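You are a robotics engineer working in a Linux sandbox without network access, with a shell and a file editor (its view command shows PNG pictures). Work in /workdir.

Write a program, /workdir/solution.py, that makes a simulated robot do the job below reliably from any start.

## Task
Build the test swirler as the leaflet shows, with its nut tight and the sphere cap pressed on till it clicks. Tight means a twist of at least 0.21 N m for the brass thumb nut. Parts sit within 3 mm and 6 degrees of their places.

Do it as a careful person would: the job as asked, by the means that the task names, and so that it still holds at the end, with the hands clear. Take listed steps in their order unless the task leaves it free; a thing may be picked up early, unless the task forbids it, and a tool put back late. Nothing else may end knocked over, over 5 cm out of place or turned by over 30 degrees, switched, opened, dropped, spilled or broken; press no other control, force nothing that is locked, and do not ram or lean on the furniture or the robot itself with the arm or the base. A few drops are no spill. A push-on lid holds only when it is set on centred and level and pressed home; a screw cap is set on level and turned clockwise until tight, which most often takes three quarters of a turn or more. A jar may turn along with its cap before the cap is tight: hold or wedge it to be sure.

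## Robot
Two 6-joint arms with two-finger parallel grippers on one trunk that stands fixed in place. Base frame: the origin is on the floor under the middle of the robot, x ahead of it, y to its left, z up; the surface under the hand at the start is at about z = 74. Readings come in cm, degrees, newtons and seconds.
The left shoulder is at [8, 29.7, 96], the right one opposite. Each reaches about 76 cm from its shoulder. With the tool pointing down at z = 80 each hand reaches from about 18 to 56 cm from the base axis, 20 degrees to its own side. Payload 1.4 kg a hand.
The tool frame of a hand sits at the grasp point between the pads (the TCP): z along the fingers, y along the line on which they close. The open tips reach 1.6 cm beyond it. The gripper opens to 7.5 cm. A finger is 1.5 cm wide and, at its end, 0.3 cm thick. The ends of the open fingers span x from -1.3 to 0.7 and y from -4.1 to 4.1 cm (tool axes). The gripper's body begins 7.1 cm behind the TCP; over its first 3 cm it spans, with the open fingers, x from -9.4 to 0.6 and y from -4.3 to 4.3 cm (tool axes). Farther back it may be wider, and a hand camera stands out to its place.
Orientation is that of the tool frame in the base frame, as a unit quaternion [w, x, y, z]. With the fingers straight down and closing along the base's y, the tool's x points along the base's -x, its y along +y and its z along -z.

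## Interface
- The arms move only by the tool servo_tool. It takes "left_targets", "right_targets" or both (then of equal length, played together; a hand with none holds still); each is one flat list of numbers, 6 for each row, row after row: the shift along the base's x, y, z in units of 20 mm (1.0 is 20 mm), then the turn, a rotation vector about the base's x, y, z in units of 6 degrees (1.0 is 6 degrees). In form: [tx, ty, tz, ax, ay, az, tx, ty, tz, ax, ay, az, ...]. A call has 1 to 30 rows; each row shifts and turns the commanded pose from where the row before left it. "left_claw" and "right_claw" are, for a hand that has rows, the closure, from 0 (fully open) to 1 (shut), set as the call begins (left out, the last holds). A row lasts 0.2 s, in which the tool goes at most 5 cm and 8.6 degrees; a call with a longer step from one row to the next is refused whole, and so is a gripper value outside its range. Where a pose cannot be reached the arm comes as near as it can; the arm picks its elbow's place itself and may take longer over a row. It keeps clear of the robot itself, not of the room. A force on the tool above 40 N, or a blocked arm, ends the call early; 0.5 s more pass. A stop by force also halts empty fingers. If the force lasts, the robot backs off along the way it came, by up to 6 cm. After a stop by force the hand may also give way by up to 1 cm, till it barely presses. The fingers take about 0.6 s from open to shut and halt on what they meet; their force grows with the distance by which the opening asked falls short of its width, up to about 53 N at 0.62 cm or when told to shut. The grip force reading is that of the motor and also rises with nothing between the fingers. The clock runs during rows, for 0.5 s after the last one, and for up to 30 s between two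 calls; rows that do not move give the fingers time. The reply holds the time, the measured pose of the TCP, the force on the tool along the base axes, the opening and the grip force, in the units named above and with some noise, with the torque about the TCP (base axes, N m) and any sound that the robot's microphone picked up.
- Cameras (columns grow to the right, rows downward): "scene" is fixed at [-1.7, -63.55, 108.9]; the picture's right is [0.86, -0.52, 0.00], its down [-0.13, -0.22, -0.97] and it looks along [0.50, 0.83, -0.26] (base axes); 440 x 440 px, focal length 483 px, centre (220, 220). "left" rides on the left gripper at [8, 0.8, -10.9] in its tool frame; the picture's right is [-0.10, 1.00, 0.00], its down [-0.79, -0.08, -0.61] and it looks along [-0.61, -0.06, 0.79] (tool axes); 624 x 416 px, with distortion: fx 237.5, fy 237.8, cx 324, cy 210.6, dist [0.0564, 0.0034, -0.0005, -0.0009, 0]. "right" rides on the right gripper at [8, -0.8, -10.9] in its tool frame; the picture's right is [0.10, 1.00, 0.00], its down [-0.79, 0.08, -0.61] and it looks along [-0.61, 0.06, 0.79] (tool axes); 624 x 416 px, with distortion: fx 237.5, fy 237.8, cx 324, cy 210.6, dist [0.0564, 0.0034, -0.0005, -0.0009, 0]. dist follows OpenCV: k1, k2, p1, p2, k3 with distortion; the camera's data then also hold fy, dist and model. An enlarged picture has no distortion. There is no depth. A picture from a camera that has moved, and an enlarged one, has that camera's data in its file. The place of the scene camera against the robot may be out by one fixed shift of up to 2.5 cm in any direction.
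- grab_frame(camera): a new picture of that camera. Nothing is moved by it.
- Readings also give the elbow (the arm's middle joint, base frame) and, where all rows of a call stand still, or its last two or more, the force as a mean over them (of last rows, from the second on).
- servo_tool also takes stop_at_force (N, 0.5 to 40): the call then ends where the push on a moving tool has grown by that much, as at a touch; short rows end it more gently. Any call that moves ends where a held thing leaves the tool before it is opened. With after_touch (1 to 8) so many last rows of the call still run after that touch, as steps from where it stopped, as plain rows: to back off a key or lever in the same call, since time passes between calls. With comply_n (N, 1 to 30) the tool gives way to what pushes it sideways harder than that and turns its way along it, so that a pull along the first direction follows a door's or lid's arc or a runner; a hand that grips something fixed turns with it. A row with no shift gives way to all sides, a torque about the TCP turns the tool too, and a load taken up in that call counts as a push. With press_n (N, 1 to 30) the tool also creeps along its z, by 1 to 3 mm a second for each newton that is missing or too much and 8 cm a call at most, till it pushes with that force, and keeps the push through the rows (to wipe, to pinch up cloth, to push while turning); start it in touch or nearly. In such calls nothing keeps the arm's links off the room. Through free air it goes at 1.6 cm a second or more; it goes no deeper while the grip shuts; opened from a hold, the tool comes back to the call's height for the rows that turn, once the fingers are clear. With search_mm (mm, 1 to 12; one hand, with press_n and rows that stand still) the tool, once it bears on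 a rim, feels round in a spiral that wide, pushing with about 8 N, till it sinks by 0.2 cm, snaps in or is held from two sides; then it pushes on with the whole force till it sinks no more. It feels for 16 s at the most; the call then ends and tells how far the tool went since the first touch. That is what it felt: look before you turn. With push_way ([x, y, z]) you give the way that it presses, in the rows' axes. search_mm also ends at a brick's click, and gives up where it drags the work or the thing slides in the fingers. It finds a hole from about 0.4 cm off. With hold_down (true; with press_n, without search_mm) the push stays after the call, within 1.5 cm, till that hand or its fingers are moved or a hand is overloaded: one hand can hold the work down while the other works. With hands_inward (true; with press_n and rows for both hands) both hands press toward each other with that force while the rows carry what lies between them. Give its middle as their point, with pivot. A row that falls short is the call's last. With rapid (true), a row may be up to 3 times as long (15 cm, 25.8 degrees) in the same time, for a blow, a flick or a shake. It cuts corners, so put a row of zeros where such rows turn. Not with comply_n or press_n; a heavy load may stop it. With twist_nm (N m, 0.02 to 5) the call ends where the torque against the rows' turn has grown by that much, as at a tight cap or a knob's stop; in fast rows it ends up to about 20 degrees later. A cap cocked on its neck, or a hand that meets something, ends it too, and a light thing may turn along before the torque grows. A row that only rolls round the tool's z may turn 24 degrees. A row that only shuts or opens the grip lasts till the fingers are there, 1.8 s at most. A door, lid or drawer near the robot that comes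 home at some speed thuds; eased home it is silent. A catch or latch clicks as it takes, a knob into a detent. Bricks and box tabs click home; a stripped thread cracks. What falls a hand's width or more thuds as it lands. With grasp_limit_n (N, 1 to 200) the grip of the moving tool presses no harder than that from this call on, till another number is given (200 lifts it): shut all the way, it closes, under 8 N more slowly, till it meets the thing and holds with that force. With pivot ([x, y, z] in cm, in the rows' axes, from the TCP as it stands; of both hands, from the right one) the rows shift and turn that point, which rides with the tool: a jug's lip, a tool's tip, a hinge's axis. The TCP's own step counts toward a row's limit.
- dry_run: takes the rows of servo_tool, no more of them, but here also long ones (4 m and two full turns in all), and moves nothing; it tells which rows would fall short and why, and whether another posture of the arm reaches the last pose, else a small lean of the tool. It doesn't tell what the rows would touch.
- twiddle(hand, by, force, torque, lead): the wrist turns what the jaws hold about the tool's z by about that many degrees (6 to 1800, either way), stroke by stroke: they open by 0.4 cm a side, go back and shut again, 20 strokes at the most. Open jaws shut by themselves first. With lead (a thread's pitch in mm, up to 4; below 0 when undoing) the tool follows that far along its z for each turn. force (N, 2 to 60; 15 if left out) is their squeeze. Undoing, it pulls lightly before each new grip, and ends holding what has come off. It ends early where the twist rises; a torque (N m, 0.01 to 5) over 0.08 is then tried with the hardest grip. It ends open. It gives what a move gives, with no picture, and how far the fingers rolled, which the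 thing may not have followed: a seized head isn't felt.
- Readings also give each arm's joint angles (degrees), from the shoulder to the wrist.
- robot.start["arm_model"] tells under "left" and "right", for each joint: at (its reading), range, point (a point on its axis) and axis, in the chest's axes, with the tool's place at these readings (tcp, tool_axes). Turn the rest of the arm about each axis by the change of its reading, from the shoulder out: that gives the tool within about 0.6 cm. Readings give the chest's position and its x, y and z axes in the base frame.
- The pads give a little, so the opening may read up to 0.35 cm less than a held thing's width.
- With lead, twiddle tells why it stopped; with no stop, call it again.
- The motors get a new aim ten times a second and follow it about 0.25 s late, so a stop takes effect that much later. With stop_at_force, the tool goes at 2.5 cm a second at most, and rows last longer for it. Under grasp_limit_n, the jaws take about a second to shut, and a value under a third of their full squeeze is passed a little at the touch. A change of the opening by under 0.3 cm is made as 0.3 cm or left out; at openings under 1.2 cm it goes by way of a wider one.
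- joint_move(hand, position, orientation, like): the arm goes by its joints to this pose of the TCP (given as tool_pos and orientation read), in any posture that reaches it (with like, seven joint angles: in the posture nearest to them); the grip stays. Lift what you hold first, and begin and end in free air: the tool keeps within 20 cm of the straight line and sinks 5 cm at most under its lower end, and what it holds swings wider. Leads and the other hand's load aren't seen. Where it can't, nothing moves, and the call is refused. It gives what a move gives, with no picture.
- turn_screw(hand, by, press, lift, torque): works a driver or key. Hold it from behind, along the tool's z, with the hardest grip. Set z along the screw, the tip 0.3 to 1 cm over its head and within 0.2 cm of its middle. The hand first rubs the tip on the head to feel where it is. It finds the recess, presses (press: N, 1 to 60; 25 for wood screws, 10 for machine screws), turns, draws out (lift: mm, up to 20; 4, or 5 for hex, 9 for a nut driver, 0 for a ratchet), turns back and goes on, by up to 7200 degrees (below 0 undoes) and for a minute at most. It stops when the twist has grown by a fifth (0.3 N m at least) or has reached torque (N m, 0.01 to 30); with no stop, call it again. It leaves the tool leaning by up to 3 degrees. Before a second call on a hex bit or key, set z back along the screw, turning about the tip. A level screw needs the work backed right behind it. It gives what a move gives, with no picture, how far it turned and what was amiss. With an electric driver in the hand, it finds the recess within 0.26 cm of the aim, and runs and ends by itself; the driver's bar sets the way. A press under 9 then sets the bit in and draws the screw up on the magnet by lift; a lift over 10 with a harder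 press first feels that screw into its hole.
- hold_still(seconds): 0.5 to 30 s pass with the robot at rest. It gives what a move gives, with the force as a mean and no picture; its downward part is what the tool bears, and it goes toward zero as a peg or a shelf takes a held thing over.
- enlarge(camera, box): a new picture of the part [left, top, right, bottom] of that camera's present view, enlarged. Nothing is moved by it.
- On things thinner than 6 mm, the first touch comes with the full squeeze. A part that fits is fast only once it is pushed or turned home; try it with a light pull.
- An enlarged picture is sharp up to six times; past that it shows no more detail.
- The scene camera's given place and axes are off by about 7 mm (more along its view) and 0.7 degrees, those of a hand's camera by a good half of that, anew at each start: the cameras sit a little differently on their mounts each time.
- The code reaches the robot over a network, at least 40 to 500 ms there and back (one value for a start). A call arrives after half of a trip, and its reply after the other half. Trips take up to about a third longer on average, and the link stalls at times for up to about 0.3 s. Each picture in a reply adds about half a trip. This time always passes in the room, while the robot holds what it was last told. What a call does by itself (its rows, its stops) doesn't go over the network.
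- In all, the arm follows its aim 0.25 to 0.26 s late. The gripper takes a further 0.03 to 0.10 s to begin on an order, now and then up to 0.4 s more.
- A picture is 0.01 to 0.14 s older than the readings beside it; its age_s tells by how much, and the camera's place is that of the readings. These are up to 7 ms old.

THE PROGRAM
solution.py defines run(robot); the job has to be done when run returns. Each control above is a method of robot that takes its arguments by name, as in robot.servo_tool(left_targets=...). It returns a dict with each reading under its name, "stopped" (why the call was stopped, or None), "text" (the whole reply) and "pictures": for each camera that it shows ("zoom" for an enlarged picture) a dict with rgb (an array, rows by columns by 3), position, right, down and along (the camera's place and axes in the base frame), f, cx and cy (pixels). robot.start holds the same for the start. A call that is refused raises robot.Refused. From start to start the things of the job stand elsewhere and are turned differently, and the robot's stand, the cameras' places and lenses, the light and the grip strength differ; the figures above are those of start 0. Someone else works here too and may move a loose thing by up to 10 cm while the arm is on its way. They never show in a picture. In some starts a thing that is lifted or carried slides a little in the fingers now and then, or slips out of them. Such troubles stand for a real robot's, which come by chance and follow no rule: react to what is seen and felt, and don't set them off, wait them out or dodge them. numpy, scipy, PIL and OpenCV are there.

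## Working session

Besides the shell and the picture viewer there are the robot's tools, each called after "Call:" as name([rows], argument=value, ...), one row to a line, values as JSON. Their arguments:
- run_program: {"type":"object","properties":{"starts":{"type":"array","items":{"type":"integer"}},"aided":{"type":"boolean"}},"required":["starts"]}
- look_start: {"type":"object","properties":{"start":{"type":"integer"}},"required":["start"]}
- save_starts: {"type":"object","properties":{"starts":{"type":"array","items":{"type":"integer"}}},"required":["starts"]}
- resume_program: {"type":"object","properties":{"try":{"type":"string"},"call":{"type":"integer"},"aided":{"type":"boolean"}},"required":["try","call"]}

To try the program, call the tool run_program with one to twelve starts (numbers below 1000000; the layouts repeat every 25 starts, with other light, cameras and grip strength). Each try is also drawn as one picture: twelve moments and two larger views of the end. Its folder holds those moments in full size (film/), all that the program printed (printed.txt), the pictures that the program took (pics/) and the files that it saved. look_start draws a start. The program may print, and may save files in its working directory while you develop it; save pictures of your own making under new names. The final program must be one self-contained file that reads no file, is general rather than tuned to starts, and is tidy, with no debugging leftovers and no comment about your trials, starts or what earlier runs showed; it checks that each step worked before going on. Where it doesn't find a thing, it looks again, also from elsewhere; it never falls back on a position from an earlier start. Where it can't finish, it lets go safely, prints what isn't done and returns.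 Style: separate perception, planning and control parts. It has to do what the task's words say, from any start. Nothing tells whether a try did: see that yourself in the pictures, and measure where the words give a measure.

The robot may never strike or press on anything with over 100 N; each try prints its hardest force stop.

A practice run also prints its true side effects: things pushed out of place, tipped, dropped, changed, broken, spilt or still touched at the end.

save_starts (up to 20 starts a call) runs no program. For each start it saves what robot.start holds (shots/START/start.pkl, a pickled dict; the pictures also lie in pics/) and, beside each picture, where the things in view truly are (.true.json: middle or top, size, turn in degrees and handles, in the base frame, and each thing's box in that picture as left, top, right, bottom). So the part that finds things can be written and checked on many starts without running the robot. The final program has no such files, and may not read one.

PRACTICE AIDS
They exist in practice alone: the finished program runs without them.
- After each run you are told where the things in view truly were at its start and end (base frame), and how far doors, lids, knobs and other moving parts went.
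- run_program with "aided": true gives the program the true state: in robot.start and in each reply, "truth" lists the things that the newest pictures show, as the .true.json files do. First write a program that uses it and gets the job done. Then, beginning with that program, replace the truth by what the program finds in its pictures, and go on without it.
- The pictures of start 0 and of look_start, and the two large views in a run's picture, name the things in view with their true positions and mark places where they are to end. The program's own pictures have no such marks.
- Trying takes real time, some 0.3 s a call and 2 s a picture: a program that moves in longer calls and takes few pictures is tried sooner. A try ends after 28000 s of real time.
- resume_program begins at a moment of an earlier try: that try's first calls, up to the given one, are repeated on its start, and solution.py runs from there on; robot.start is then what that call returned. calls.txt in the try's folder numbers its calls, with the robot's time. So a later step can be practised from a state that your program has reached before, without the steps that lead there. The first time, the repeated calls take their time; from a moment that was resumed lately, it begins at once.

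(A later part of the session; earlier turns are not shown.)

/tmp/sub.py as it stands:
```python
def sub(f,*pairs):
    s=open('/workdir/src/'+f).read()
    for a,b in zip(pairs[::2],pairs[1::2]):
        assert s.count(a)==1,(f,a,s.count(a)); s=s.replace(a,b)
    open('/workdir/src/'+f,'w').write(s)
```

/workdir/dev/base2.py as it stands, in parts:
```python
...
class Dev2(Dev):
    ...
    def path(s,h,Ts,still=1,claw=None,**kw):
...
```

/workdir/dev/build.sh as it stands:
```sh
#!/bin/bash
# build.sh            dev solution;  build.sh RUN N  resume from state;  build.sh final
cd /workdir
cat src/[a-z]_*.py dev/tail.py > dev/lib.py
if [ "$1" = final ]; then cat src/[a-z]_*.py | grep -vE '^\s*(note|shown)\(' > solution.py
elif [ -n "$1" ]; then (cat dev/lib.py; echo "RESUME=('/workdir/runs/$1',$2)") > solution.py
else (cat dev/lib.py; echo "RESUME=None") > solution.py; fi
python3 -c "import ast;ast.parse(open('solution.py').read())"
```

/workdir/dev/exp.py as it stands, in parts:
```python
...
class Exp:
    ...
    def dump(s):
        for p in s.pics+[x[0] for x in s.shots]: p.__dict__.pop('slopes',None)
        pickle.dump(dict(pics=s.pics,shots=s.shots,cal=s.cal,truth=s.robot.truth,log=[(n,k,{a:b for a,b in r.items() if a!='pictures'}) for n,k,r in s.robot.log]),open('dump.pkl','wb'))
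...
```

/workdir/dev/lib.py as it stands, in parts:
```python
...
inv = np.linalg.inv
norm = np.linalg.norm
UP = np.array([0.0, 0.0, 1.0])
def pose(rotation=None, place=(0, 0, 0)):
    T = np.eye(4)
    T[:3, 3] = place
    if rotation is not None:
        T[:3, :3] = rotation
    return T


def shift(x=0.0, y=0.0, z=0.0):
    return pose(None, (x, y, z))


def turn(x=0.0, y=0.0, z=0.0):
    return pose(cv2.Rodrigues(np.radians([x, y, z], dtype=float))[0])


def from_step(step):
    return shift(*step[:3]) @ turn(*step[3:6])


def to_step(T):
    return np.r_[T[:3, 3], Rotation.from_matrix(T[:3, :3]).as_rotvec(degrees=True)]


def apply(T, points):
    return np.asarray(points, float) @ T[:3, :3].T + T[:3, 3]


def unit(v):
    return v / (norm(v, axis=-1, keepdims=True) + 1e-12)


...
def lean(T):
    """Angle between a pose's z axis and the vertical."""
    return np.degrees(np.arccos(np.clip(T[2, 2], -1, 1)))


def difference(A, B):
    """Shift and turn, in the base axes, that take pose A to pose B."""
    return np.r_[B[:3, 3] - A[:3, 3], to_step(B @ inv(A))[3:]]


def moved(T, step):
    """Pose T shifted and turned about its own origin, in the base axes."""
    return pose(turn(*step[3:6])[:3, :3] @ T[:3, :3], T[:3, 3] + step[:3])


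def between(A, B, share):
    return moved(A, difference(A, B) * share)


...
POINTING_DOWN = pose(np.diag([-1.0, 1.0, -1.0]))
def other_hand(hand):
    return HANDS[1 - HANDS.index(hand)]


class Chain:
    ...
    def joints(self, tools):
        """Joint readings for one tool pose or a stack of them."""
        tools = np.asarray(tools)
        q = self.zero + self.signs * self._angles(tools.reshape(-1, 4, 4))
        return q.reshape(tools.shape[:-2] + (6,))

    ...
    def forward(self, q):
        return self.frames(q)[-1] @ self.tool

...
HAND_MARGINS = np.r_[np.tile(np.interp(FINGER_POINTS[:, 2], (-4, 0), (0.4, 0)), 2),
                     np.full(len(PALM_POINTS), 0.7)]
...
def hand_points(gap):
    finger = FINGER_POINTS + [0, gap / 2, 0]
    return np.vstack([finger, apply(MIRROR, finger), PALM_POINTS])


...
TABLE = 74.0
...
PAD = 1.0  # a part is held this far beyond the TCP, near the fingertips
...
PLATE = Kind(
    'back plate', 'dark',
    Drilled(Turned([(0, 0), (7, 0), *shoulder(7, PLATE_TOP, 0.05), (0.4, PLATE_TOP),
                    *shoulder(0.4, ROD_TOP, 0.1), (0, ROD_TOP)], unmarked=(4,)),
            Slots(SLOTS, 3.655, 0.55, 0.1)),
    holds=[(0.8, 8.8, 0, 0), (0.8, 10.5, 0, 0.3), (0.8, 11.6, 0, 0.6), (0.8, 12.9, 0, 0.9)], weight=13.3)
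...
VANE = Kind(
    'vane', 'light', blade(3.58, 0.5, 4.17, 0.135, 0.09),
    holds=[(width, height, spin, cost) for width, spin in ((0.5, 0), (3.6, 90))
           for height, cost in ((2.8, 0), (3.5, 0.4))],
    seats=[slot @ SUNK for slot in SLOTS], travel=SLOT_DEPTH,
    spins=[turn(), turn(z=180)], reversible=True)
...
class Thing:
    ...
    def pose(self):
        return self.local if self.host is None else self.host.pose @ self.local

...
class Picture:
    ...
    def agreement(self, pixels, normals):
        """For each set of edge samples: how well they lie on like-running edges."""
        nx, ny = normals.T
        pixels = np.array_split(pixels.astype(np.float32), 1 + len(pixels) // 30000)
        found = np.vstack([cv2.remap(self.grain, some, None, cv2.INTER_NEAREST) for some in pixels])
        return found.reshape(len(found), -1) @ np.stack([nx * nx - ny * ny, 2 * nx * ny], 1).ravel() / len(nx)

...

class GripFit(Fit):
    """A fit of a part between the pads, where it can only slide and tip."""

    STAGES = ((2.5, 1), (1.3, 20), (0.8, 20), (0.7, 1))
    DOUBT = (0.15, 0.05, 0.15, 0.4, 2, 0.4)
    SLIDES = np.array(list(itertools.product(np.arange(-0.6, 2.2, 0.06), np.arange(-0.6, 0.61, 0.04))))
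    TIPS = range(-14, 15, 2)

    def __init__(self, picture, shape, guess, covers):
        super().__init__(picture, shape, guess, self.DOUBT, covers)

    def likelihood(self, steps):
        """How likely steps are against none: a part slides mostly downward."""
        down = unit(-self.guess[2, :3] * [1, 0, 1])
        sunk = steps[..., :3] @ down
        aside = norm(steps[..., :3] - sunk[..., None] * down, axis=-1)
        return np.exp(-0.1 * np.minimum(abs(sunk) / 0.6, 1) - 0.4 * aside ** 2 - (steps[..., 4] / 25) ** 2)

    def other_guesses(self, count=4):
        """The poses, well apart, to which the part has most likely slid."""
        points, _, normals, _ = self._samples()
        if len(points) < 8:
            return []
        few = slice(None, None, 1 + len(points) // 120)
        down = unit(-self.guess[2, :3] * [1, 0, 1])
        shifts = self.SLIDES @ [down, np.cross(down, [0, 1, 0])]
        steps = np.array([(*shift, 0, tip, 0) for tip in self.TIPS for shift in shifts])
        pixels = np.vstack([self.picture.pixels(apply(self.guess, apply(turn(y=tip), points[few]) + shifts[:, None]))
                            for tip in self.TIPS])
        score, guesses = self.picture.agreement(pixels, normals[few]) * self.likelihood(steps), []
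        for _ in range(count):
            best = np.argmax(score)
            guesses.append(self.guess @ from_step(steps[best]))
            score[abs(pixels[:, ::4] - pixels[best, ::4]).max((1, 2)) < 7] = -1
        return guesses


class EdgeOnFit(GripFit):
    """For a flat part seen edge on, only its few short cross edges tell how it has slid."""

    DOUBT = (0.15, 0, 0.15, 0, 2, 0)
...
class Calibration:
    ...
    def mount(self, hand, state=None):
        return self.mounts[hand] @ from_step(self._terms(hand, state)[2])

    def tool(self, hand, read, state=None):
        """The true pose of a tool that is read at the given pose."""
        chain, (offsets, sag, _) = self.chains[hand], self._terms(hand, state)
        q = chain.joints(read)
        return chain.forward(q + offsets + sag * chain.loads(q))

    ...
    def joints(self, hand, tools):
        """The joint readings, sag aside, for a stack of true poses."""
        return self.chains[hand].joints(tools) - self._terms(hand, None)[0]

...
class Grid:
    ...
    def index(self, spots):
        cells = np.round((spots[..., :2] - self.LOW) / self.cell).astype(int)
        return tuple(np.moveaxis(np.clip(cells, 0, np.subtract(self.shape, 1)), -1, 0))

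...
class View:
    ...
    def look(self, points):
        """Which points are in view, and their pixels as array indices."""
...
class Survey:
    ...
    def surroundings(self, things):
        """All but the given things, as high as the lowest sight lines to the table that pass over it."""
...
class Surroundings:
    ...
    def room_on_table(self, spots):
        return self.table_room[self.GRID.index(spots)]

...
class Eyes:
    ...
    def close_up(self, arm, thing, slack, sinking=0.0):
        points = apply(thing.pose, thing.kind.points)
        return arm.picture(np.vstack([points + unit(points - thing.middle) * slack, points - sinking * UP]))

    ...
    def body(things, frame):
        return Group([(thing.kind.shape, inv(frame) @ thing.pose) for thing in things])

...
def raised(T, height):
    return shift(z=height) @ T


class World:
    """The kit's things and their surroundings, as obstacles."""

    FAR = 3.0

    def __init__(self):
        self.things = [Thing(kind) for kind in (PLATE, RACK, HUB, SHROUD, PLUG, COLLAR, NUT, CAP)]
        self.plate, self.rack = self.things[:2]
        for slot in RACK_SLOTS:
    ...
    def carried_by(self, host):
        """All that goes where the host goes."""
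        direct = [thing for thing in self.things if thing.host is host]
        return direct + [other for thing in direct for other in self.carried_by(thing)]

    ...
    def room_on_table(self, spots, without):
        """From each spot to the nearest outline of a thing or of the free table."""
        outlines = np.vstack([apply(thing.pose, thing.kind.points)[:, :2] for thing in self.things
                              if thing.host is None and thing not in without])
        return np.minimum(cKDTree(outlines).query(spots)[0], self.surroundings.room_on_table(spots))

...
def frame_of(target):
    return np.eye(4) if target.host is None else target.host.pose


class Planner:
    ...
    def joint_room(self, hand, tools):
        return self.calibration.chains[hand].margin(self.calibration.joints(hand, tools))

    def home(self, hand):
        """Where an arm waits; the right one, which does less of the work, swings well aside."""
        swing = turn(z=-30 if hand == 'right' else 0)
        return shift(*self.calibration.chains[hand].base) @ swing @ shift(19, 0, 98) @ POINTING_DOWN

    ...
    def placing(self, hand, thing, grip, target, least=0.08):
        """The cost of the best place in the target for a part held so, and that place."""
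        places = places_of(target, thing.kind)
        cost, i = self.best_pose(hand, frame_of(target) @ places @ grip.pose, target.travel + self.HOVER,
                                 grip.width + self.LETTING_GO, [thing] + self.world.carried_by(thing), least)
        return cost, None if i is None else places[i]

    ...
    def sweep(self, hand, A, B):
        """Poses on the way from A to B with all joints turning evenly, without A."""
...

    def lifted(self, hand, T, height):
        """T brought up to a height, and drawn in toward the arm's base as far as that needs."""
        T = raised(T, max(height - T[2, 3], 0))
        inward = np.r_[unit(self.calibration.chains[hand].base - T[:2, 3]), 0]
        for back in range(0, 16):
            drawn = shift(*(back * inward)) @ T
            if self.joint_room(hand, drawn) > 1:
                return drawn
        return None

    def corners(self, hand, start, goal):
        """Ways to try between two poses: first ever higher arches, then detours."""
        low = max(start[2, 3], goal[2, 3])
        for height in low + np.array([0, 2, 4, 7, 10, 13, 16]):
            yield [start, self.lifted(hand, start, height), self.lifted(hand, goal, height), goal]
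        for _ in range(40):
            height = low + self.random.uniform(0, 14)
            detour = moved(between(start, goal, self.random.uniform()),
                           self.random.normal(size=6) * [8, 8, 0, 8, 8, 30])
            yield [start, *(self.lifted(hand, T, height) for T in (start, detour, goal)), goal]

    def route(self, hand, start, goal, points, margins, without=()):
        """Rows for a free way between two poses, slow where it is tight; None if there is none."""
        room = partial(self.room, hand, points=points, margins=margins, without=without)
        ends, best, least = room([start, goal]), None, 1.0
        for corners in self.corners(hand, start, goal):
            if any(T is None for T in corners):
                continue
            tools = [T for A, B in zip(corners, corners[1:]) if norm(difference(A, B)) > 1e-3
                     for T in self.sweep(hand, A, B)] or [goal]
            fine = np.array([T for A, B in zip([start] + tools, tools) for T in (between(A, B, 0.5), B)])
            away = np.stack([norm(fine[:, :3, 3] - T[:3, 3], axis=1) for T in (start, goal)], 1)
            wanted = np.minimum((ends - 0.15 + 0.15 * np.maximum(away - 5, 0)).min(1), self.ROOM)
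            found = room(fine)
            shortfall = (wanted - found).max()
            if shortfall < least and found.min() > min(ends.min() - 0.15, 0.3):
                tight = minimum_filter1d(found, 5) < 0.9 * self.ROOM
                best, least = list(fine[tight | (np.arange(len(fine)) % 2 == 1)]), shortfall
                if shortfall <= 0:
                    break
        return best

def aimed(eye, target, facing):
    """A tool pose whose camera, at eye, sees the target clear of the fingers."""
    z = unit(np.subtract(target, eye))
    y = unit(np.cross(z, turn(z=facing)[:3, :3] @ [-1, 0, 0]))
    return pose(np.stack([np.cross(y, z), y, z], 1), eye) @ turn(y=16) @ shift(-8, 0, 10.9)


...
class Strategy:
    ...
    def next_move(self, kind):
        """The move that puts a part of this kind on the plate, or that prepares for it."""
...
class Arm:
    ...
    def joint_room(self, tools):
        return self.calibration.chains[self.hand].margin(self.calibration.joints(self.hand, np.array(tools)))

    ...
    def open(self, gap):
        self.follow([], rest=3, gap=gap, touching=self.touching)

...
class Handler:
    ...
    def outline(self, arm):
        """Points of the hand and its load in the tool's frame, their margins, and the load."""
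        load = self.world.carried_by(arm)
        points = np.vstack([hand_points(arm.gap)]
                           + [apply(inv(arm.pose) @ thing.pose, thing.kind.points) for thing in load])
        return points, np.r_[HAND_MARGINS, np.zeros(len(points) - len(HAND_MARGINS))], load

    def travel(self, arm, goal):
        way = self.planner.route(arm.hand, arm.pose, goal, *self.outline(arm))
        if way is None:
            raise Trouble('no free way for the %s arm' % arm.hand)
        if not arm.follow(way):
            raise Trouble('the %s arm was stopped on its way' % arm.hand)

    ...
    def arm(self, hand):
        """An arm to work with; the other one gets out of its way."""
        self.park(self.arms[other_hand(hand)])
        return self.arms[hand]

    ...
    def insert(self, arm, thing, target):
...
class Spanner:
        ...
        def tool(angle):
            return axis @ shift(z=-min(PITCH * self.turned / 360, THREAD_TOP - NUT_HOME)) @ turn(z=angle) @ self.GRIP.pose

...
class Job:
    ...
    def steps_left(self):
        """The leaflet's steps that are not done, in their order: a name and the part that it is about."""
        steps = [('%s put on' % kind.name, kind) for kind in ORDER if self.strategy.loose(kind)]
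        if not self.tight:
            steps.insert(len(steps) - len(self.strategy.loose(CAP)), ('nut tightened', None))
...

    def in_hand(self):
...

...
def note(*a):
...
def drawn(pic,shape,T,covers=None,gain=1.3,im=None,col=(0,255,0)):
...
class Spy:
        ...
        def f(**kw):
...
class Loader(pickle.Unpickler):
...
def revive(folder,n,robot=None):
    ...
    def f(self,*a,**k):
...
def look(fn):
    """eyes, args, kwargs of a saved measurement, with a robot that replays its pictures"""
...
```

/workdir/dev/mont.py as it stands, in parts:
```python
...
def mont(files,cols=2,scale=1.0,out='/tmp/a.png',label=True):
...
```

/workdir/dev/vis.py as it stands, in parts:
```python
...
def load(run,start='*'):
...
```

View /tmp/a.png

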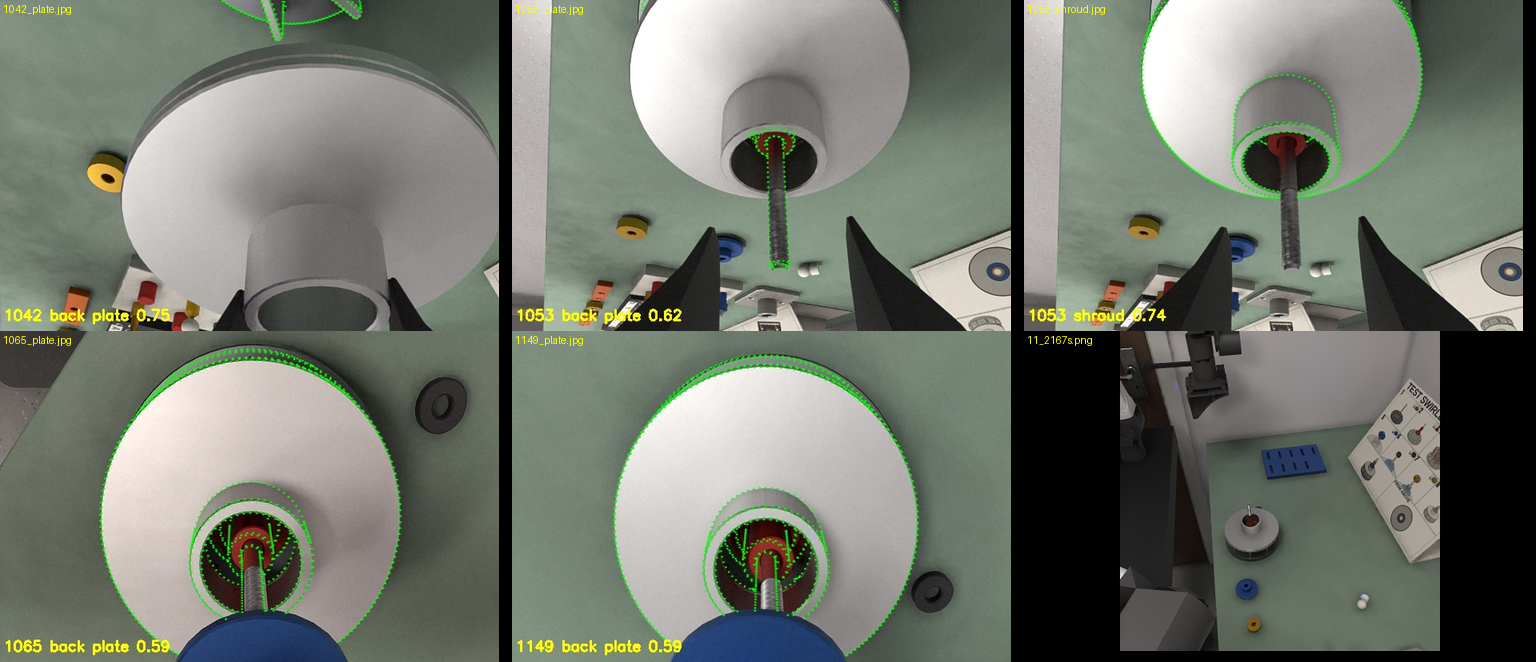

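```bash
cd /workdir; cat > /tmp/t1.py <<'E'
import sys; sys.path.insert(0,'/workdir/dev')
from lib import *
for s,n in ((33,434),(1,273),(4,150),(4,227)):
    L={l[0]:l for l in pickle.load(open('runs/024_start%d/log.pkl'%s,'rb'))}
    print(s,n,'before',L[n-1][3].get('left_tool_pos') or L[n-2][3].get('left_tool_pos'),'after',L[n][3]['left_tool_pos'],'gap',L[n][3]['left_finger_gap'],len(L[n][2]['left_targets'])//6)
    print(np.cumsum(np.reshape(L[n][2]['left_targets'],(-1,6))[:,:3]*2,0)[:10].round(1).tolist())
print(L[227][3]['text'])
E
python3 /tmp/t1.py; ls runs/024_start33/film; cat runs/024_start33/printed.txt | head -5; python3 - <<'E'
import json
d=json.load(open('/workdir/shots/1/pics/000_scene.true.json')) if __import__('os').path.exists('/workdir/shots/1/pics/000_scene.true.json') else None
print(str(d)[:1500])
E
```

```text
33 434 before [32.35, 17.86, 79.95] after [32.4, 17.76, 93.68] gap 0.0 30
[[0.4, -0.1, 2.1], [0.7, -0.2, 4.3], [0.8, -0.3, 6.6], [0.7, -0.2, 8.9], [0.5, -0.2, 11.3], [0.0, -0.0, 13.6], [0.1, -0.1, 13.7], [0.2, -0.1, 13.8], [0.4, -0.1, 13.8], [0.6, -0.1, 13.9]]
1 273 before [53.0, 43.76, 80.86] after [49.72, 42.6, 94.26] gap 0.0 30
[[-0.4, -0.1, 2.4], [-0.8, -0.2, 4.8], [-1.4, -0.3, 7.2], [-2.1, -0.5, 9.5], [-2.9, -0.8, 11.8], [-3.9, -1.1, 14.1], [-3.8, -2.6, 14.1], [-3.8, -4.0, 14.1], [-3.8, -5.4, 14.1], [-3.9, -6.8, 14.1]]
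4 150 before [45.11, 33.54, 81.21] after [45.43, 31.36, 94.89] gap 0.0 30
[[0.4, 0.1, 2.1], [0.6, 0.1, 4.3], [0.7, 0.1, 6.5], [0.6, 0.1, 8.7], [0.4, 0.1, 11.0], [0.0, 0.0, 13.2], [0.1, -1.5, 13.2], [0.1, -2.9, 13.3], [0.1, -4.4, 13.3], [0.0, -5.8, 13.3]]
4 227 before [48.96, 32.24, 81.06] after [49.84, 32.22, 90.78] gap 0.0 29
[[0.5, 0.1, 2.3], [0.7, 0.1, 4.6], [0.8, 0.1, 6.9], [0.8, 0.1, 9.3], [0.5, 0.1, 11.6], [0.0, 0.0, 13.9], [-0.2, -1.6, 13.9], [-0.5, -3.2, 13.9], [-0.8, -4.8, 13.9], [-1.1, -6.3, 13.9]]
clock: 521.0
left_tool_pos: [49.84, 32.22, 90.78]
left_orientation: [-0.008, -0.56, 0.828, -0.001]
left_ft_force: [1.1, 0.0, -1.2]
left_ft_torque: [-0.01, 0.02, 0.03]
left_finger_gap: 0.0
left_finger_force: 40.8
left_joint angles: [-8.1, 46.1, 0.0, 56.7, 78.0, 89.5, 60.1]
left_elbow: [26.81, 33.02, 114.3]
right_tool_pos: [24.2, -39.26, 97.97]
right_orientation: [0.039, 0.262, 0.964, 0.006]
right_ft_force: [0.7, -0.1, 0.6]
right_ft_torque: [-0.03, 0.06, -0.01]
right_finger_gap: 7.46
right_finger_force: 0.0
right_joint angles: [-28.8, -9.1, 0.0, 112.4, 72.5, 88.2, 1.7]
right_elbow: [4.11, -28.88, 122.12]
left joints allow a turn about the tool's z of: [180.0, -50.0]
chest position: [-0.02, -0.0, 95.99]
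chest axes: [[1.0, 0.0, 0.0], [0.0, 1.0, 0.0], [0.0, 0.0, 1.0]]
stopped in row 5 (left hand): the held thing left the tool; the commanded pose is now the measured one
00_0s.png
01_55s.png
02_138s.png
03_232s.png
04_366s.png
05_558s.png
06_859s.png
07_1060s.png
08_1304s.png
09_1608s.png
10_2194s.png
11_2490s.png
Trouble: the left arm was stopped on its way
Trouble: not to be found: neck plug
Trouble: not to be found: neck plug
Trouble: not to be found: neck plug
Trouble: not to be found: neck plug
{'time_s': 0.0, 'things': [{'name': 'swirler back plate', 'centre': [49.8, 22.4, 80.8], 'size': [14.0, 14.0, 13.6], 'yaw': -99.0, 'tilt': 0, 'foot_top_z': [74.0, 87.5], 'box': [195, 173, 256, 240]}, {'name': 'swirler vane', 'centre': [44.2, 48.3, 76.5], 'size': [3.6, 0.5, 4.2], 'yaw': -75.0, 'tilt': 0, 'foot_top_z': [74.4, 78.6], 'box': [139, 157, 151, 174]}, {'name': 'swirler vane', 'centre': [46.0, 41.7, 76.5], 'size': [3.6, 0.5, 4.2], 'yaw': -75.0, 'tilt': 0, 'foot_top_z': [74.4, 78.6], 'box': [159, 167, 171, 184]}, {'name': 'swirler vane', 'centre': [47.9, 49.2, 76.5], 'size': [3.6, 0.5, 4.2], 'yaw': -75.0, 'tilt': 0, 'foot_top_z': [74.4, 78.6], 'box': [149, 150, 161, 166]}, {'name': 'swirler vane', 'centre': [49.6, 42.7, 76.5], 'size': [3.6, 0.5, 4.2], 'yaw': -75.0, 'tilt': 0, 'foot_top_z': [74.4, 78.6], 'box': [169, 160, 181, 176]}, {'name': 'swirler vane', 'centre': [51.6, 50.2, 76.5], 'size': [3.6, 0.5, 4.2], 'yaw': -75.0, 'tilt': 0, 'foot_top_z': [74.4, 78.6], 'box': [159, 143, 171, 159]}, {'name': 'swirler vane', 'centre': [53.3, 43.6, 76.5], 'size': [3.6, 0.5, 4.2], 'yaw': -75.0, 'tilt': 0, 'foot_top_z': [74.4, 78.6], 'box': [179, 153, 191, 169]}, {'name': 'swirler vane', 'centre': [55.3, 51.2, 76.5], 'size': [3.6, 0.5, 4.2], 'yaw': -75.0, 'tilt': 0, 'foot_top_z': [74.4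, 78.6], 'box': [169, 137, 181, 152]}, {'name': 'swirler vane', 'centre': [57.0, 44.6, 76.5], 'size': [3.6, 0.5, 4.2], 'yaw': -75.0, 'tilt': 0, 'foot_top_z': [74.4, 78.6], 'box': [189, 146, 200, 162]
```

```bash
cd /workdir; cat /tmp/sub.py; cat > /tmp/e1.py <<'E'
import re
s=open('/workdir/src/k_plan.py').read()
a=s.index('    def lifted(self, hand, T, height):'); b=s.index('def aimed(eye')
new='''    def lifted(self, hand, T, height):
        """T brought to a height, or as near it as the arm gets by drawing in toward its base."""
        inward = np.r_[unit(self.calibration.chains[hand].base - T[:2, 3]), 0]
        shares, backs = np.meshgrid((1, 0.75, 0.5, 0.25, 0), range(16), indexing='ij')
        options = np.tile(T, (shares.size, 1, 1))
        options[:, :3, 3] += np.outer(backs, inward) + np.outer(shares, UP) * (height - T[2, 3])
        reached = np.flatnonzero(self.joint_room(hand, options) > 1)
        return options[reached[0]] if len(reached) else T

    def ways(self, hand, start, goal):
        """The corners of ways to try: arches, and detours by a place where the tool changes its height."""
        chain, lifted = self.calibration.chains[hand], partial(self.lifted, hand)
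        low, high = start[2, 3], goal[2, 3]
        heights = [(max(low, high) + rise,) * 2 for rise in (0, 2, 4, 7, 10, 13, 16)]
        ways = [[start, lifted(start, first), lifted(goal, last), goal] for first, last in heights]
        heights += [(low + a, high + b) for a, b in itertools.product((0, 2.5, 5), repeat=2)]
        for first, last in heights:
            leave, arrive = lifted(start, first), lifted(goal, last)
            for _ in range(16):
                share = min(self.random.uniform(0, 1.6), 1)
                via = chain.forward((1 - share) * chain.joints(start) + share * chain.joints(goal))
                via = moved(via, self.random.normal(size=6) * [7, 7, 0, 3, 3, 12])
                ways.append([start, leave, lifted(via, first), lifted(via, last), arrive, goal])
        return [np.array(way) for way in ways if self.joint_room(hand, np.array(way[1:-1])).min() > -1]

    def way_cost(self, corners, loaded):
        """A way's length; with a load, also how far that would fall, the more so near the table's borders."""
        steps = norm([difference(A, B) / [1, 1, 1, 8, 8, 8] for A, B in zip(corners, corners[1:])], axis=1)
        middles = (corners[1:, :3, 3] + corners[:-1, :3, 3]) / 2
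        exposure = 1 + 3 * np.exp(-self.world.surroundings.room_on_table(middles) / 8)
        return steps @ (1 + loaded * exposure * ((middles[:, 2] - TABLE) / 7) ** 2)

    def route(self, hand, start, goal, points, margins, without=()):
        """Rows for a free way between two poses, slow where it is tight; None if there is none."""
        room = partial(self.room, hand, points=points, margins=margins, without=without)
        ends, best, least = room([start, goal]), None, 1.0

        def lack(tools, found):
            """By how much the room falls short; near the ends, no more is asked than there is at them."""
            away = np.stack([norm(tools[:, :3, 3] - T[:3, 3], axis=1) for T in (start, goal)], 1)
            wanted = np.minimum((ends - 0.15 + 0.1 * np.maximum(away - 7, 0)).min(1), self.ROOM)
            return (wanted - found).max() if found.min() > min(ends.min() - 0.15, 0.3) else np.inf

        for corners in sorted(self.ways(hand, start, goal), key=partial(self.way_cost, loaded=bool(without))):
            if lack(corners[1:-1], room(corners[1:-1])) >= least:
                continue
            tools = [T for A, B in zip(corners, corners[1:]) if norm(difference(A, B)) > 1e-3
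                     for T in self.sweep(hand, A, B)] or [goal]
            if lack(np.array(tools[::3]), room(tools[::3])) >= least:
                continue
            fine = np.array([T for A, B in zip([start] + tools, tools) for T in (between(A, B, 0.5), B)])
            found = room(fine)
            if lack(fine, found) < least:
                tight = minimum_filter1d(found, 5) < 0.9 * self.ROOM
                best, least = list(fine[tight | (np.arange(len(fine)) % 2 == 1)]), lack(fine, found)
                if least <= 0:
                    break
        return best


'''
open('/workdir/src/k_plan.py','w').write(s[:a]+new+s[b:])
E
python3 /tmp/e1.py; dev/build.sh
cat > /tmp/t2.py <<'E'
import sys,glob,time; sys.path.insert(0,'/workdir/dev')
from lib import *
for s in sys.argv[1:]:
  d='runs/024_start'+s
  for n in sorted(int(f.split('/s')[-1][:-4]) for f in glob.glob(d+'/s[0-9]*.pkl'))[1:]:
    job=revive(d,n); h=job.handler; P=h.planner; S=job.strategy
    if any(t.missing for t in job.world.things) or job.in_hand(): continue
    kind=job.steps_left()[0][1]
    if kind is None: continue
    m=S.next_move(kind)
    if m is None: continue
    tr=m.transfer; arm=h.arms[tr.hand]; th=tr.thing
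    if norm(difference(h.arms[other_hand(tr.hand)].pose,P.home(other_hand(tr.hand)))[:3])>3: continue
    gap=tr.grip.width+1.4
    a=raised(th.pose@tr.grip.pose,3.5); t0=time.time()
    w0=P.route(tr.hand,arm.pose,a,hand_points(gap),HAND_MARGINS); t1=time.time()
    place=P.placing(tr.hand,th,tr.grip,m.target)[1]
    b=raised(frame_of(m.target)@place@tr.grip.pose,m.target.travel+(3 if m.target.host else 2))
    if P.joint_room(tr.hand,b)<1: b=raised(b,-1.5)
    load=[th]+job.world.carried_by(th)
    pts=np.vstack([hand_points(tr.grip.width)]+[apply(inv(th.pose@tr.grip.pose)@x.pose,x.kind.points) for x in load])
    t2=time.time(); w=P.route(tr.hand,a,b,pts,np.r_[HAND_MARGINS,np.zeros(len(pts)-len(HAND_MARGINS))],load); t3=time.time()
    top=lambda w:max(T[2,3] for T in w)
    print(s,n,th.kind.name,'empty',w0 and '%d rows top %.0f'%(len(w0),top(w0)),'%.1fs'%(t1-t0),'| loaded',w and '%d rows z %.0f>%.0f top %.0f'%(len(w),a[2,3],b[2,3],top(w)),'%.1fs'%(t3-t2))
job=revive('runs/024_start0',489); h=job.handler; arm=h.arms['right']; print(len(h.planner.route('right',arm.pose,h.planner.home('right'),*h.outline(arm))))
E
(python3 /tmp/t2.py 9 > /tmp/o1 &  python3 /tmp/t2.py 3 >/tmp/o2; wait); cat /tmp/o1 /tmp/o2
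```

```text
def sub(f,*pairs):
    s=open('/workdir/src/'+f).read()
    for a,b in zip(pairs[::2],pairs[1::2]):
        assert s.count(a)==1,(f,a,s.count(a)); s=s.replace(a,b)
    open('/workdir/src/'+f,'w').write(s)
9 115 hub empty 27 rows top 94 0.4s | loaded 17 rows z 82>95 top 96 0.5s
9 144 vane empty 51 rows top 88 1.3s | loaded 12 rows z 82>82 top 82 0.4s
9 176 vane empty 11 rows top 82 0.4s | loaded 8 rows z 82>82 top 84 0.6s
9 203 vane empty 10 rows top 82 0.4s | loaded 23 rows z 82>82 top 83 0.4s
9 222 vane empty 13 rows top 82 0.4s | loaded 23 rows z 82>82 top 83 0.9s
9 244 vane empty 9 rows top 82 0.4s | loaded 35 rows z 82>82 top 88 2.2s
9 265 vane empty 51 rows top 89 1.6s | loaded 16 rows z 82>82 top 84 1.2s
9 286 vane empty 20 rows top 82 0.4s | loaded 3 rows z 82>82 top 82 0.4s
9 304 back plate empty 21 rows top 92 0.8s | loaded 20 rows z 90>89 top 90 0.4s
9 320 vane empty 26 rows top 91 0.4s | loaded 12 rows z 82>82 top 82 0.4s
9 361 vane empty 11 rows top 82 0.4s | loaded 6 rows z 82>82 top 82 0.4s
9 384 vane empty 25 rows top 82 0.4s | loaded 17 rows z 82>82 top 83 0.5s
9 411 vane empty 14 rows top 82 0.4s | loaded 8 rows z 82>82 top 82 0.4s
9 433 vane empty 26 rows top 82 0.4s | loaded 9 rows z 82>82 top 82 0.6s
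9 504 neck plug empty 18 rows top 86 0.9s | loaded 19 rows z 80>93 top 94 0.6s
9 526 collar empty 22 rows top 92 2.7s | loaded 27 rows z 79>92 top 93 0.5s
9 545 nut empty 26 rows top 89 1.4s | loaded 29 rows z 80>93 top 94 0.5s
9 718 sphere cap empty 29 rows top 93 1.8s | loaded 33 rows z 79>93 top 93 0.5s
19
3 113 hub empty 16 rows top 90 0.4s | loaded 25 rows z 83>96 top 96 0.6s
3 133 vane empty 11 rows top 84 0.4s | loaded 15 rows z 82>82 top 85 1.2s
3 177 vane empty 19 rows top 82 0.4s | loaded 19 rows z 82>82 top 84 1.0s
3 203 vane empty 14 rows top 82 0.4s | loaded 11 rows z 82>82 top 84 0.8s
3 221 vane empty 10 rows top 82 0.4s | loaded 8 rows z 82>82 top 82 0.5s
3 242 vane empty 8 rows top 82 0.4s | loaded 31 rows z 82>82 top 85 2.0s
3 261 vane empty 22 rows top 84 1.8s | loaded 16 rows z 82>82 top 82 0.4s
3 283 vane empty 18 rows top 82 0.4s | loaded 10 rows z 82>83 top 83 0.4s
3 304 vane empty 11 rows top 82 0.4s | loaded 5 rows z 82>82 top 82 0.4s
3 324 vane empty 17 rows top 82 0.4s | loaded 34 rows z 82>82 top 85 1.0s
3 355 vane empty 27 rows top 83 1.0s | loaded 5 rows z 82>82 top 82 0.4s
3 375 back plate empty 16 rows top 90 0.4s | loaded 21 rows z 90>89 top 90 0.4s
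3 391 vane empty 11 rows top 91 0.4s | loaded 18 rows z 82>82 top 85 1.0s
3 414 shroud empty 14 rows top 82 0.4s | loaded 19 rows z 82>95 top 95 0.6s
3 441 neck plug empty 20 rows top 90 1.4s | loaded 22 rows z 80>93 top 94 0.6s
3 500 nut empty 25 rows top 91 1.2s | loaded 25 rows z 80>93 top 93 0.5s
3 651 sphere cap empty 21 rows top 90 0.7s | loaded 27 rows z 79>93 top 93 0.5s
19
```

```bash
cd /workdir; cat > /tmp/e2.py <<'E'
import sys; sys.path.insert(0,'/tmp')
from sub import sub
s=open('/workdir/src/k_plan.py').read()
a=s.index('    def route(self'); b=s.index('def aimed(eye')
new='''    def route(self, hand, start, goal, gap, load):
        """Rows for a free way between two poses, slow where it is tight; None if there is none."""
        bodies = [(hand_points(gap), HAND_MARGINS)] + [(points_of(load, start), 0.0)] * bool(load)

        def room(tools):
            return np.stack([self.room(hand, tools, *body, load) for body in bodies], 1)

        def lack(tools, found):
            """By how much the room falls short; near the ends, no more is asked than there is at them."""
            away = np.stack([norm(tools[:, :3, 3] - T[:3, 3], axis=1) for T in (start, goal)], 1)[..., None]
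            wanted = np.minimum((ends - 0.15 + 0.1 * np.maximum(away - 7, 0)).min(1), self.ROOM)
            return (wanted - found).max() if found.min() > min(ends.min() - 0.15, 0.3) else np.inf

        ends, best, least = room([start, goal]), None, 1.0
        for corners in sorted(self.ways(hand, start, goal), key=partial(self.way_cost, loaded=bool(load))):
            if lack(corners[1:-1], room(corners[1:-1])) >= least:
                continue
            tools = [T for A, B in zip(corners, corners[1:]) if norm(difference(A, B)) > 1e-3
                     for T in self.sweep(hand, A, B)] or [goal]
            if lack(np.array(tools[::3]), room(tools[::3])) >= least:
                continue
            fine = np.array([T for A, B in zip([start] + tools, tools) for T in (between(A, B, 0.5), B)])
            found = room(fine)
            if lack(fine, found) < least:
                tight = minimum_filter1d(found.min(1), 5) < 0.9 * self.ROOM
                best, least = list(fine[tight | (np.arange(len(fine)) % 2 == 1)]), lack(fine, found)
                if least <= 0:
                    break
        note('  route', least, len(best or ()))
        return best


'''
open('/workdir/src/k_plan.py','w').write(s[:a]+new+s[b:])
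sub('k_plan.py','''class World:''','''def points_of(things, frame):
    """Points on the surfaces of some things, in the given frame."""
    return np.vstack([np.zeros((0, 3))] + [apply(inv(frame) @ thing.pose, thing.kind.points) for thing in things])


class World:''')
sub('n_job.py','''        way = self.planner.route(arm.hand, arm.pose, goal, *self.outline(arm))''','''        way = self.planner.route(arm.hand, arm.pose, goal, arm.gap, self.world.carried_by(arm))''')
E
python3 /tmp/e2.py; dev/build.sh
cat > /tmp/t3.py <<'E'
import sys,glob,time; sys.path.insert(0,'/workdir/dev')
from lib import *
# inventory of first held looks after a grasp
rows=[]
for d in sorted(glob.glob('runs/024_start*'))+sorted(glob.glob('runs/022_start*')):
    fs=sorted(glob.glob(d+'/eyes/*_held.pkl')); 
    if not fs: continue
    notes=[l.split() for l in open(d+'/notes.txt')]
    lifts=[int(p[0]) for p in notes if len(p)>1 and p[1]=='lifted']
    ns=[int(os.path.basename(f)[:4]) for f in fs]
    for l in lifts:
        nxt=[n for n in ns if n>=l]
        if nxt and nxt[0]-l<4: rows.append('%s/eyes/%04d_held.pkl'%(d,nxt[0]))
print(len(rows)); open('/tmp/firstheld.txt','w').write('\n'.join(rows))
E
python3 /tmp/t3.py
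```

```text
199
```

```bash
cd /workdir; cat > /tmp/e3.py <<'E'
import sys; sys.path.insert(0,'/tmp')
from sub import sub
s=open('/workdir/src/f_fit.py').read()
a=s.index('class GripFit(Fit):')
new='''class GripFit(Fit):
    """A fit of a part between the pads; the frame's z runs along the line of sight, where little can be told."""

    STAGES = ((2.5, 1), (1.3, 20), (0.8, 20), (0.7, 1))
    DOUBT = (0.12, 0.04, 0.02, 0.4, 1.5, 0.4)
    SLIDES, TIPS = np.arange(0.2, 2.2, 0.04), range(-12, 13, 2)

    def __init__(self, picture, shape, guess, covers):
        super().__init__(picture, shape, guess, self.DOUBT, covers)

    def slid_guesses(self, down, count=3):
        """The poses, well apart, to which the part has most likely slid; down is in the frame's axes."""
        points, _, normals, _ = self._samples()
        if len(points) < 8:
            return []
        few = slice(None, None, 1 + len(points) // 120)
        shifts = np.array([slide * down + [aside, 0, 0] for slide in self.SLIDES for aside in (-0.05, 0, 0.05)])
        steps = np.array([(*shift, 0, tip, 0) for tip in self.TIPS for shift in shifts])
        pixels = np.vstack([self.picture.pixels(apply(self.guess, apply(turn(y=tip), points[few]) + shifts[:, None]))
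                            for tip in self.TIPS])
        score, guesses = self.picture.agreement(pixels, normals[few]) * np.exp(-(steps[:, 4] / 25) ** 2), []
        for _ in range(count):
            best = np.argmax(score)
            guesses.append(self.guess @ from_step(steps[best]))
            score[abs(pixels[:, ::4] - pixels[best, ::4]).max((1, 2)) < 7] = -1
        return guesses


class EdgeOnFit(GripFit):
    """For a flat part seen edge on, only its few short cross edges tell how it has slid."""

    DOUBT = (0.12, 0, 0.02, 0, 1.5, 0)
    SHARPNESS = 3

    def _samples(self):
        points, pixels, normals, motion = super()._samples()
        across = abs((normals * unit(motion[..., 0])).sum(1)) > 0.3
        return points[across], pixels[across], normals[across], motion[across]


'''
open('/workdir/src/f_fit.py','w').write(s[:a]+new)
E
python3 /tmp/e3.py; dev/build.sh
cat > /tmp/t4.py <<'E'
import sys,glob,time; sys.path.insert(0,'/workdir/dev')
from lib import *
import lib
files=open('/tmp/firstheld.txt').read().split()[int(sys.argv[1])::2]
out=[]
for f in files:
    try: eyes,(arm,thing),k=look(f)
    except Exception as e: print(f,e); continue
    if thing.kind is PLATE: continue
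    picture=eyes.close_up(arm,thing,1.0,sinking=1.5); local=thing.local
    res=[]
    for d in (0,0.4,1.0):
        thing.local=local; tool=arm.pose
        dn=unit(-tool[2,:3]*[1,0,1]); thing.local=shift(*(-d*dn))@local
        sight=UP*PAD-eyes.calibration.mount(arm.hand)[:3,3]
        frame=tool@shift(z=PAD)@turn(y=np.degrees(np.arctan2(sight[0],sight[2])))
        down=unit(-frame[2,:3]*[1,0,1])
        shape,covers=eyes.body([thing],frame),eyes.covers(arm,picture,[thing])
        method=EdgeOnFit if thing.kind is VANE and arm.gap<1 else GripFit
        fits=[method(picture,shape,frame,covers)]
        fits+=[method(picture,shape,g,covers) for g in fits[0].slid_guesses(down)]
        r=[]
        for x in fits:
            st=to_step(inv(frame)@x.pose); r.append((x.support,st[:3]@down,st[:3]@np.cross(down,[0,1,0]),st[4],x.count))
        res.append(r)
    out.append((f,thing.kind.name,arm.gap,lean(inv(local)@POINTING_DOWN),res))
pickle.dump(out,open('/tmp/held%s.pkl'%sys.argv[1],'wb'))
E
time (python3 /tmp/t4.py 0 & python3 /tmp/t4.py 1; wait)
cat > /tmp/t5.py <<'E'
import pickle,numpy as np
np.set_printoptions(precision=2,suppress=True,linewidth=200)
out=pickle.load(open('/tmp/held0.pkl','rb'))+pickle.load(open('/tmp/held1.pkl','rb'))
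from collections import defaultdict
G=defaultdict(list)
for f,n,gap,ln,res in out: G[n+('' if n!='vane' else ' face' if gap<1 else ' end')].append((f,ln,res))
for n,L in G.items():
    stay=np.array([r[0][0] for _,_,r in L])
    print(n,len(L),'support',np.percentile(stay[:,0],[0,10,50,90]),'down',np.percentile(stay[:,1],[5,50,95]),'aside',np.percentile(stay[:,2],[5,50,95]),'tip',np.percentile(stay[:,3],[5,50,95]))
    for i,d in enumerate((0,.4,1.)):
        bad=[]
        for f,ln,res in L:
            r=np.array(res[i]); w=r[:,0]*np.exp(-(r[:,3]/25)**2)*np.where(r[:,1]>.2,.88,1); b=r[w.argmax()]
            if abs(b[1]-d)>.2 or abs(b[2])>.15: bad.append('%s/%s l%.0f %s stay %.2f'%(f.split('/')[1][2:].replace('_start','_'),f[-13:-9],ln,b[:4],r[0,0]))
        print('  d',d,len(bad),'; '.join(bad[:7]))
E
python3 /tmp/t5.py
```

```text
hub 15 support [0.54 0.56 0.74 0.8 ] down [-0.11 -0.01  0.01] aside [-0.03  0.02  0.12] tip [-0.07  0.06  0.33]
  d 0 0 
  d 0.4 1 2_7/0122 l35 [ 0.56  0.18 -0.1   0.62] stay 0.56
  d 1.0 1 2_9/0123 l25 [ 0.63  0.74 -0.05 -0.1 ] stay 0.39
vane face 89 support [0.06 0.26 0.42 0.55] down [-0.05  0.    0.05] aside [-0.08 -0.    0.07] tip [-0.78 -0.01  1.31]
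  d 0 6 4_11/0160 l0 [ 0.32  0.23 -0.04  0.69] stay 0.27; 2_9/0352 l0 [0.32 1.41 0.05 6.16] stay 0.13; 2_9/0477 l0 [  0.3    0.23   0.02 -12.37] stay 0.17; 4_0/0351 l25 [ 0.32  0.37 -0.01 -7.  ] stay 0.06; 4_10/0351 l15 [ 0.41  0.5  -0.06  2.14] stay 0.23; 4_5/0277 l25 [ 0.74  0.21 -0.07 -8.45] stay 0.42
  d 0.4 21 4_0/0396 l15 [ 0.47  0.   -0.01 -0.22] stay 0.47; 4_10/0434 l15 [ 0.45  0.03 -0.09  0.22] stay 0.45; 4_11/0339 l0 [ 0.57  0.08 -0.13  0.81] stay 0.57; 4_2/0211 l0 [ 0.44  0.08 -0.13  1.15] stay 0.44; 4_33/0275 l0 [ 0.47 -0.03  0.04 -0.32] stay 0.47; 4_4/0809 l15 [0.29 0.2  0.   0.32] stay 0.23; 4_9/0154 l0 [ 0.4   0.64 -0.06 -0.03] stay 0.27
  d 1.0 20 4_0/0396 l15 [ 0.4   0.05 -0.13 -0.9 ] stay 0.40; 4_10/0434 l15 [ 0.43  0.03 -0.09  0.84] stay 0.43; 4_3/0142 l0 [ 0.47  0.26 -0.04 -8.36] stay 0.14; 4_33/0275 l0 [0.53 0.56 0.06 1.75] stay 0.23; 4_4/0809 l15 [0.29 0.8  0.   0.33] stay 0.08; 4_9/0154 l0 [0.41 1.52 0.07 1.13] stay 0.25; 2_0/0128 l0 [ 0.42  0.67 -0.03 -1.05] stay 0.10
vane end 39 support [0.38 0.45 0.54 0.62] down [-0.04  0.01  0.05] aside [-0.06  0.    0.05] tip [-2.04 -0.36  1.48]
  d 0 0 
  d 0.4 3 4_0/0297 l15 [ 0.45  0.06 -0.09  0.86] stay 0.45; 4_0/0333 l15 [ 0.45  0.02 -0.05 -0.77] stay 0.45; 4_4/0477 l0 [ 0.51 -0.    0.04 -1.09] stay 0.51
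  d 1.0 3 4_1/1024 l0 [ 0.57  1.22  0.12 -0.49] stay 0.23; 4_4/0458 l0 [ 0.47  0.81 -0.16 -0.79] stay 0.29; 4_4/0477 l0 [ 0.57  0.44 -0.05 -1.64] stay 0.29
neck plug 8 support [0.62 0.66 0.7  0.72] down [-0.02 -0.01  0.04] aside [-0.06 -0.02  0.05] tip [-0.08  0.16  0.24]
  d 0 0 
  d 0.4 0 
  d 1.0 0 
shroud 10 support [0.68 0.7  0.8  0.82] down [-0.03 -0.    0.04] aside [-0.05 -0.01  0.04] tip [-0.32  0.02  0.22]
  d 0 0 
  d 0.4 0 
  d 1.0 0 
collar 6 support [0.51 0.55 0.62 0.66] down [-0.02  0.01  0.03] aside [-0.03 -0.    0.09] tip [-0.07  0.13  0.35]
  d 0 0 
  d 0.4 1 4_0/0484 l25 [ 0.48  0.19  0.06 -4.69] stay 0.45
  d 1.0 0 
sphere cap 12 support [0.6  0.64 0.73 0.76] down [-0.03  0.01  0.04] aside [-0.06 -0.    0.03] tip [-0.46 -0.06  0.32]
  d 0 0 
  d 0.4 0 
  d 1.0 0 
nut 4 support [0.68 0.69 0.7  0.72] down [-0.    0.01  0.04] aside [-0.07  0.01  0.03] tip [-0.22 -0.05  0.22]
  d 0 0 
  d 0.4 0 
  d 1.0 0 
real	2m7.485s
user	3m41.007s
sys	0m3.174s
```

```bash
cd /workdir; cat > /tmp/t6.py <<'E'
import sys,glob,time; sys.path.insert(0,'/workdir/dev')
from lib import *
from mont import mont
ims=[]
for f in sys.argv[1:]:
    r,n=f.split('/'); f='runs/02%s/eyes/%s_held.pkl'%(r.replace('_','_start'),n)
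    eyes,(arm,thing),k=look(f)
    p=eyes.close_up(arm,thing,1.0,sinking=1.5)
    im=np.clip(p.rgb*1.3,0,255).astype(np.uint8)
    c=p.pixels(apply(thing.pose,thing.kind.points)); x=int(c[:,0].mean()); x=np.clip(x,70,550)
    im2=drawn(p,thing.kind.shape,thing.pose,eyes.covers(arm,p,[thing]))
    ims.append(np.hstack([im[:,x-70:x+70],im2[:,x-70:x+70]]))
mont(ims,4,1.35)
E
python3 /tmp/t6.py 4_11/0160 2_9/0352 2_9/0477 4_0/0351 4_10/0351 4_5/0277 4_0/0396 4_2/0211
```

```text
(no output)
```

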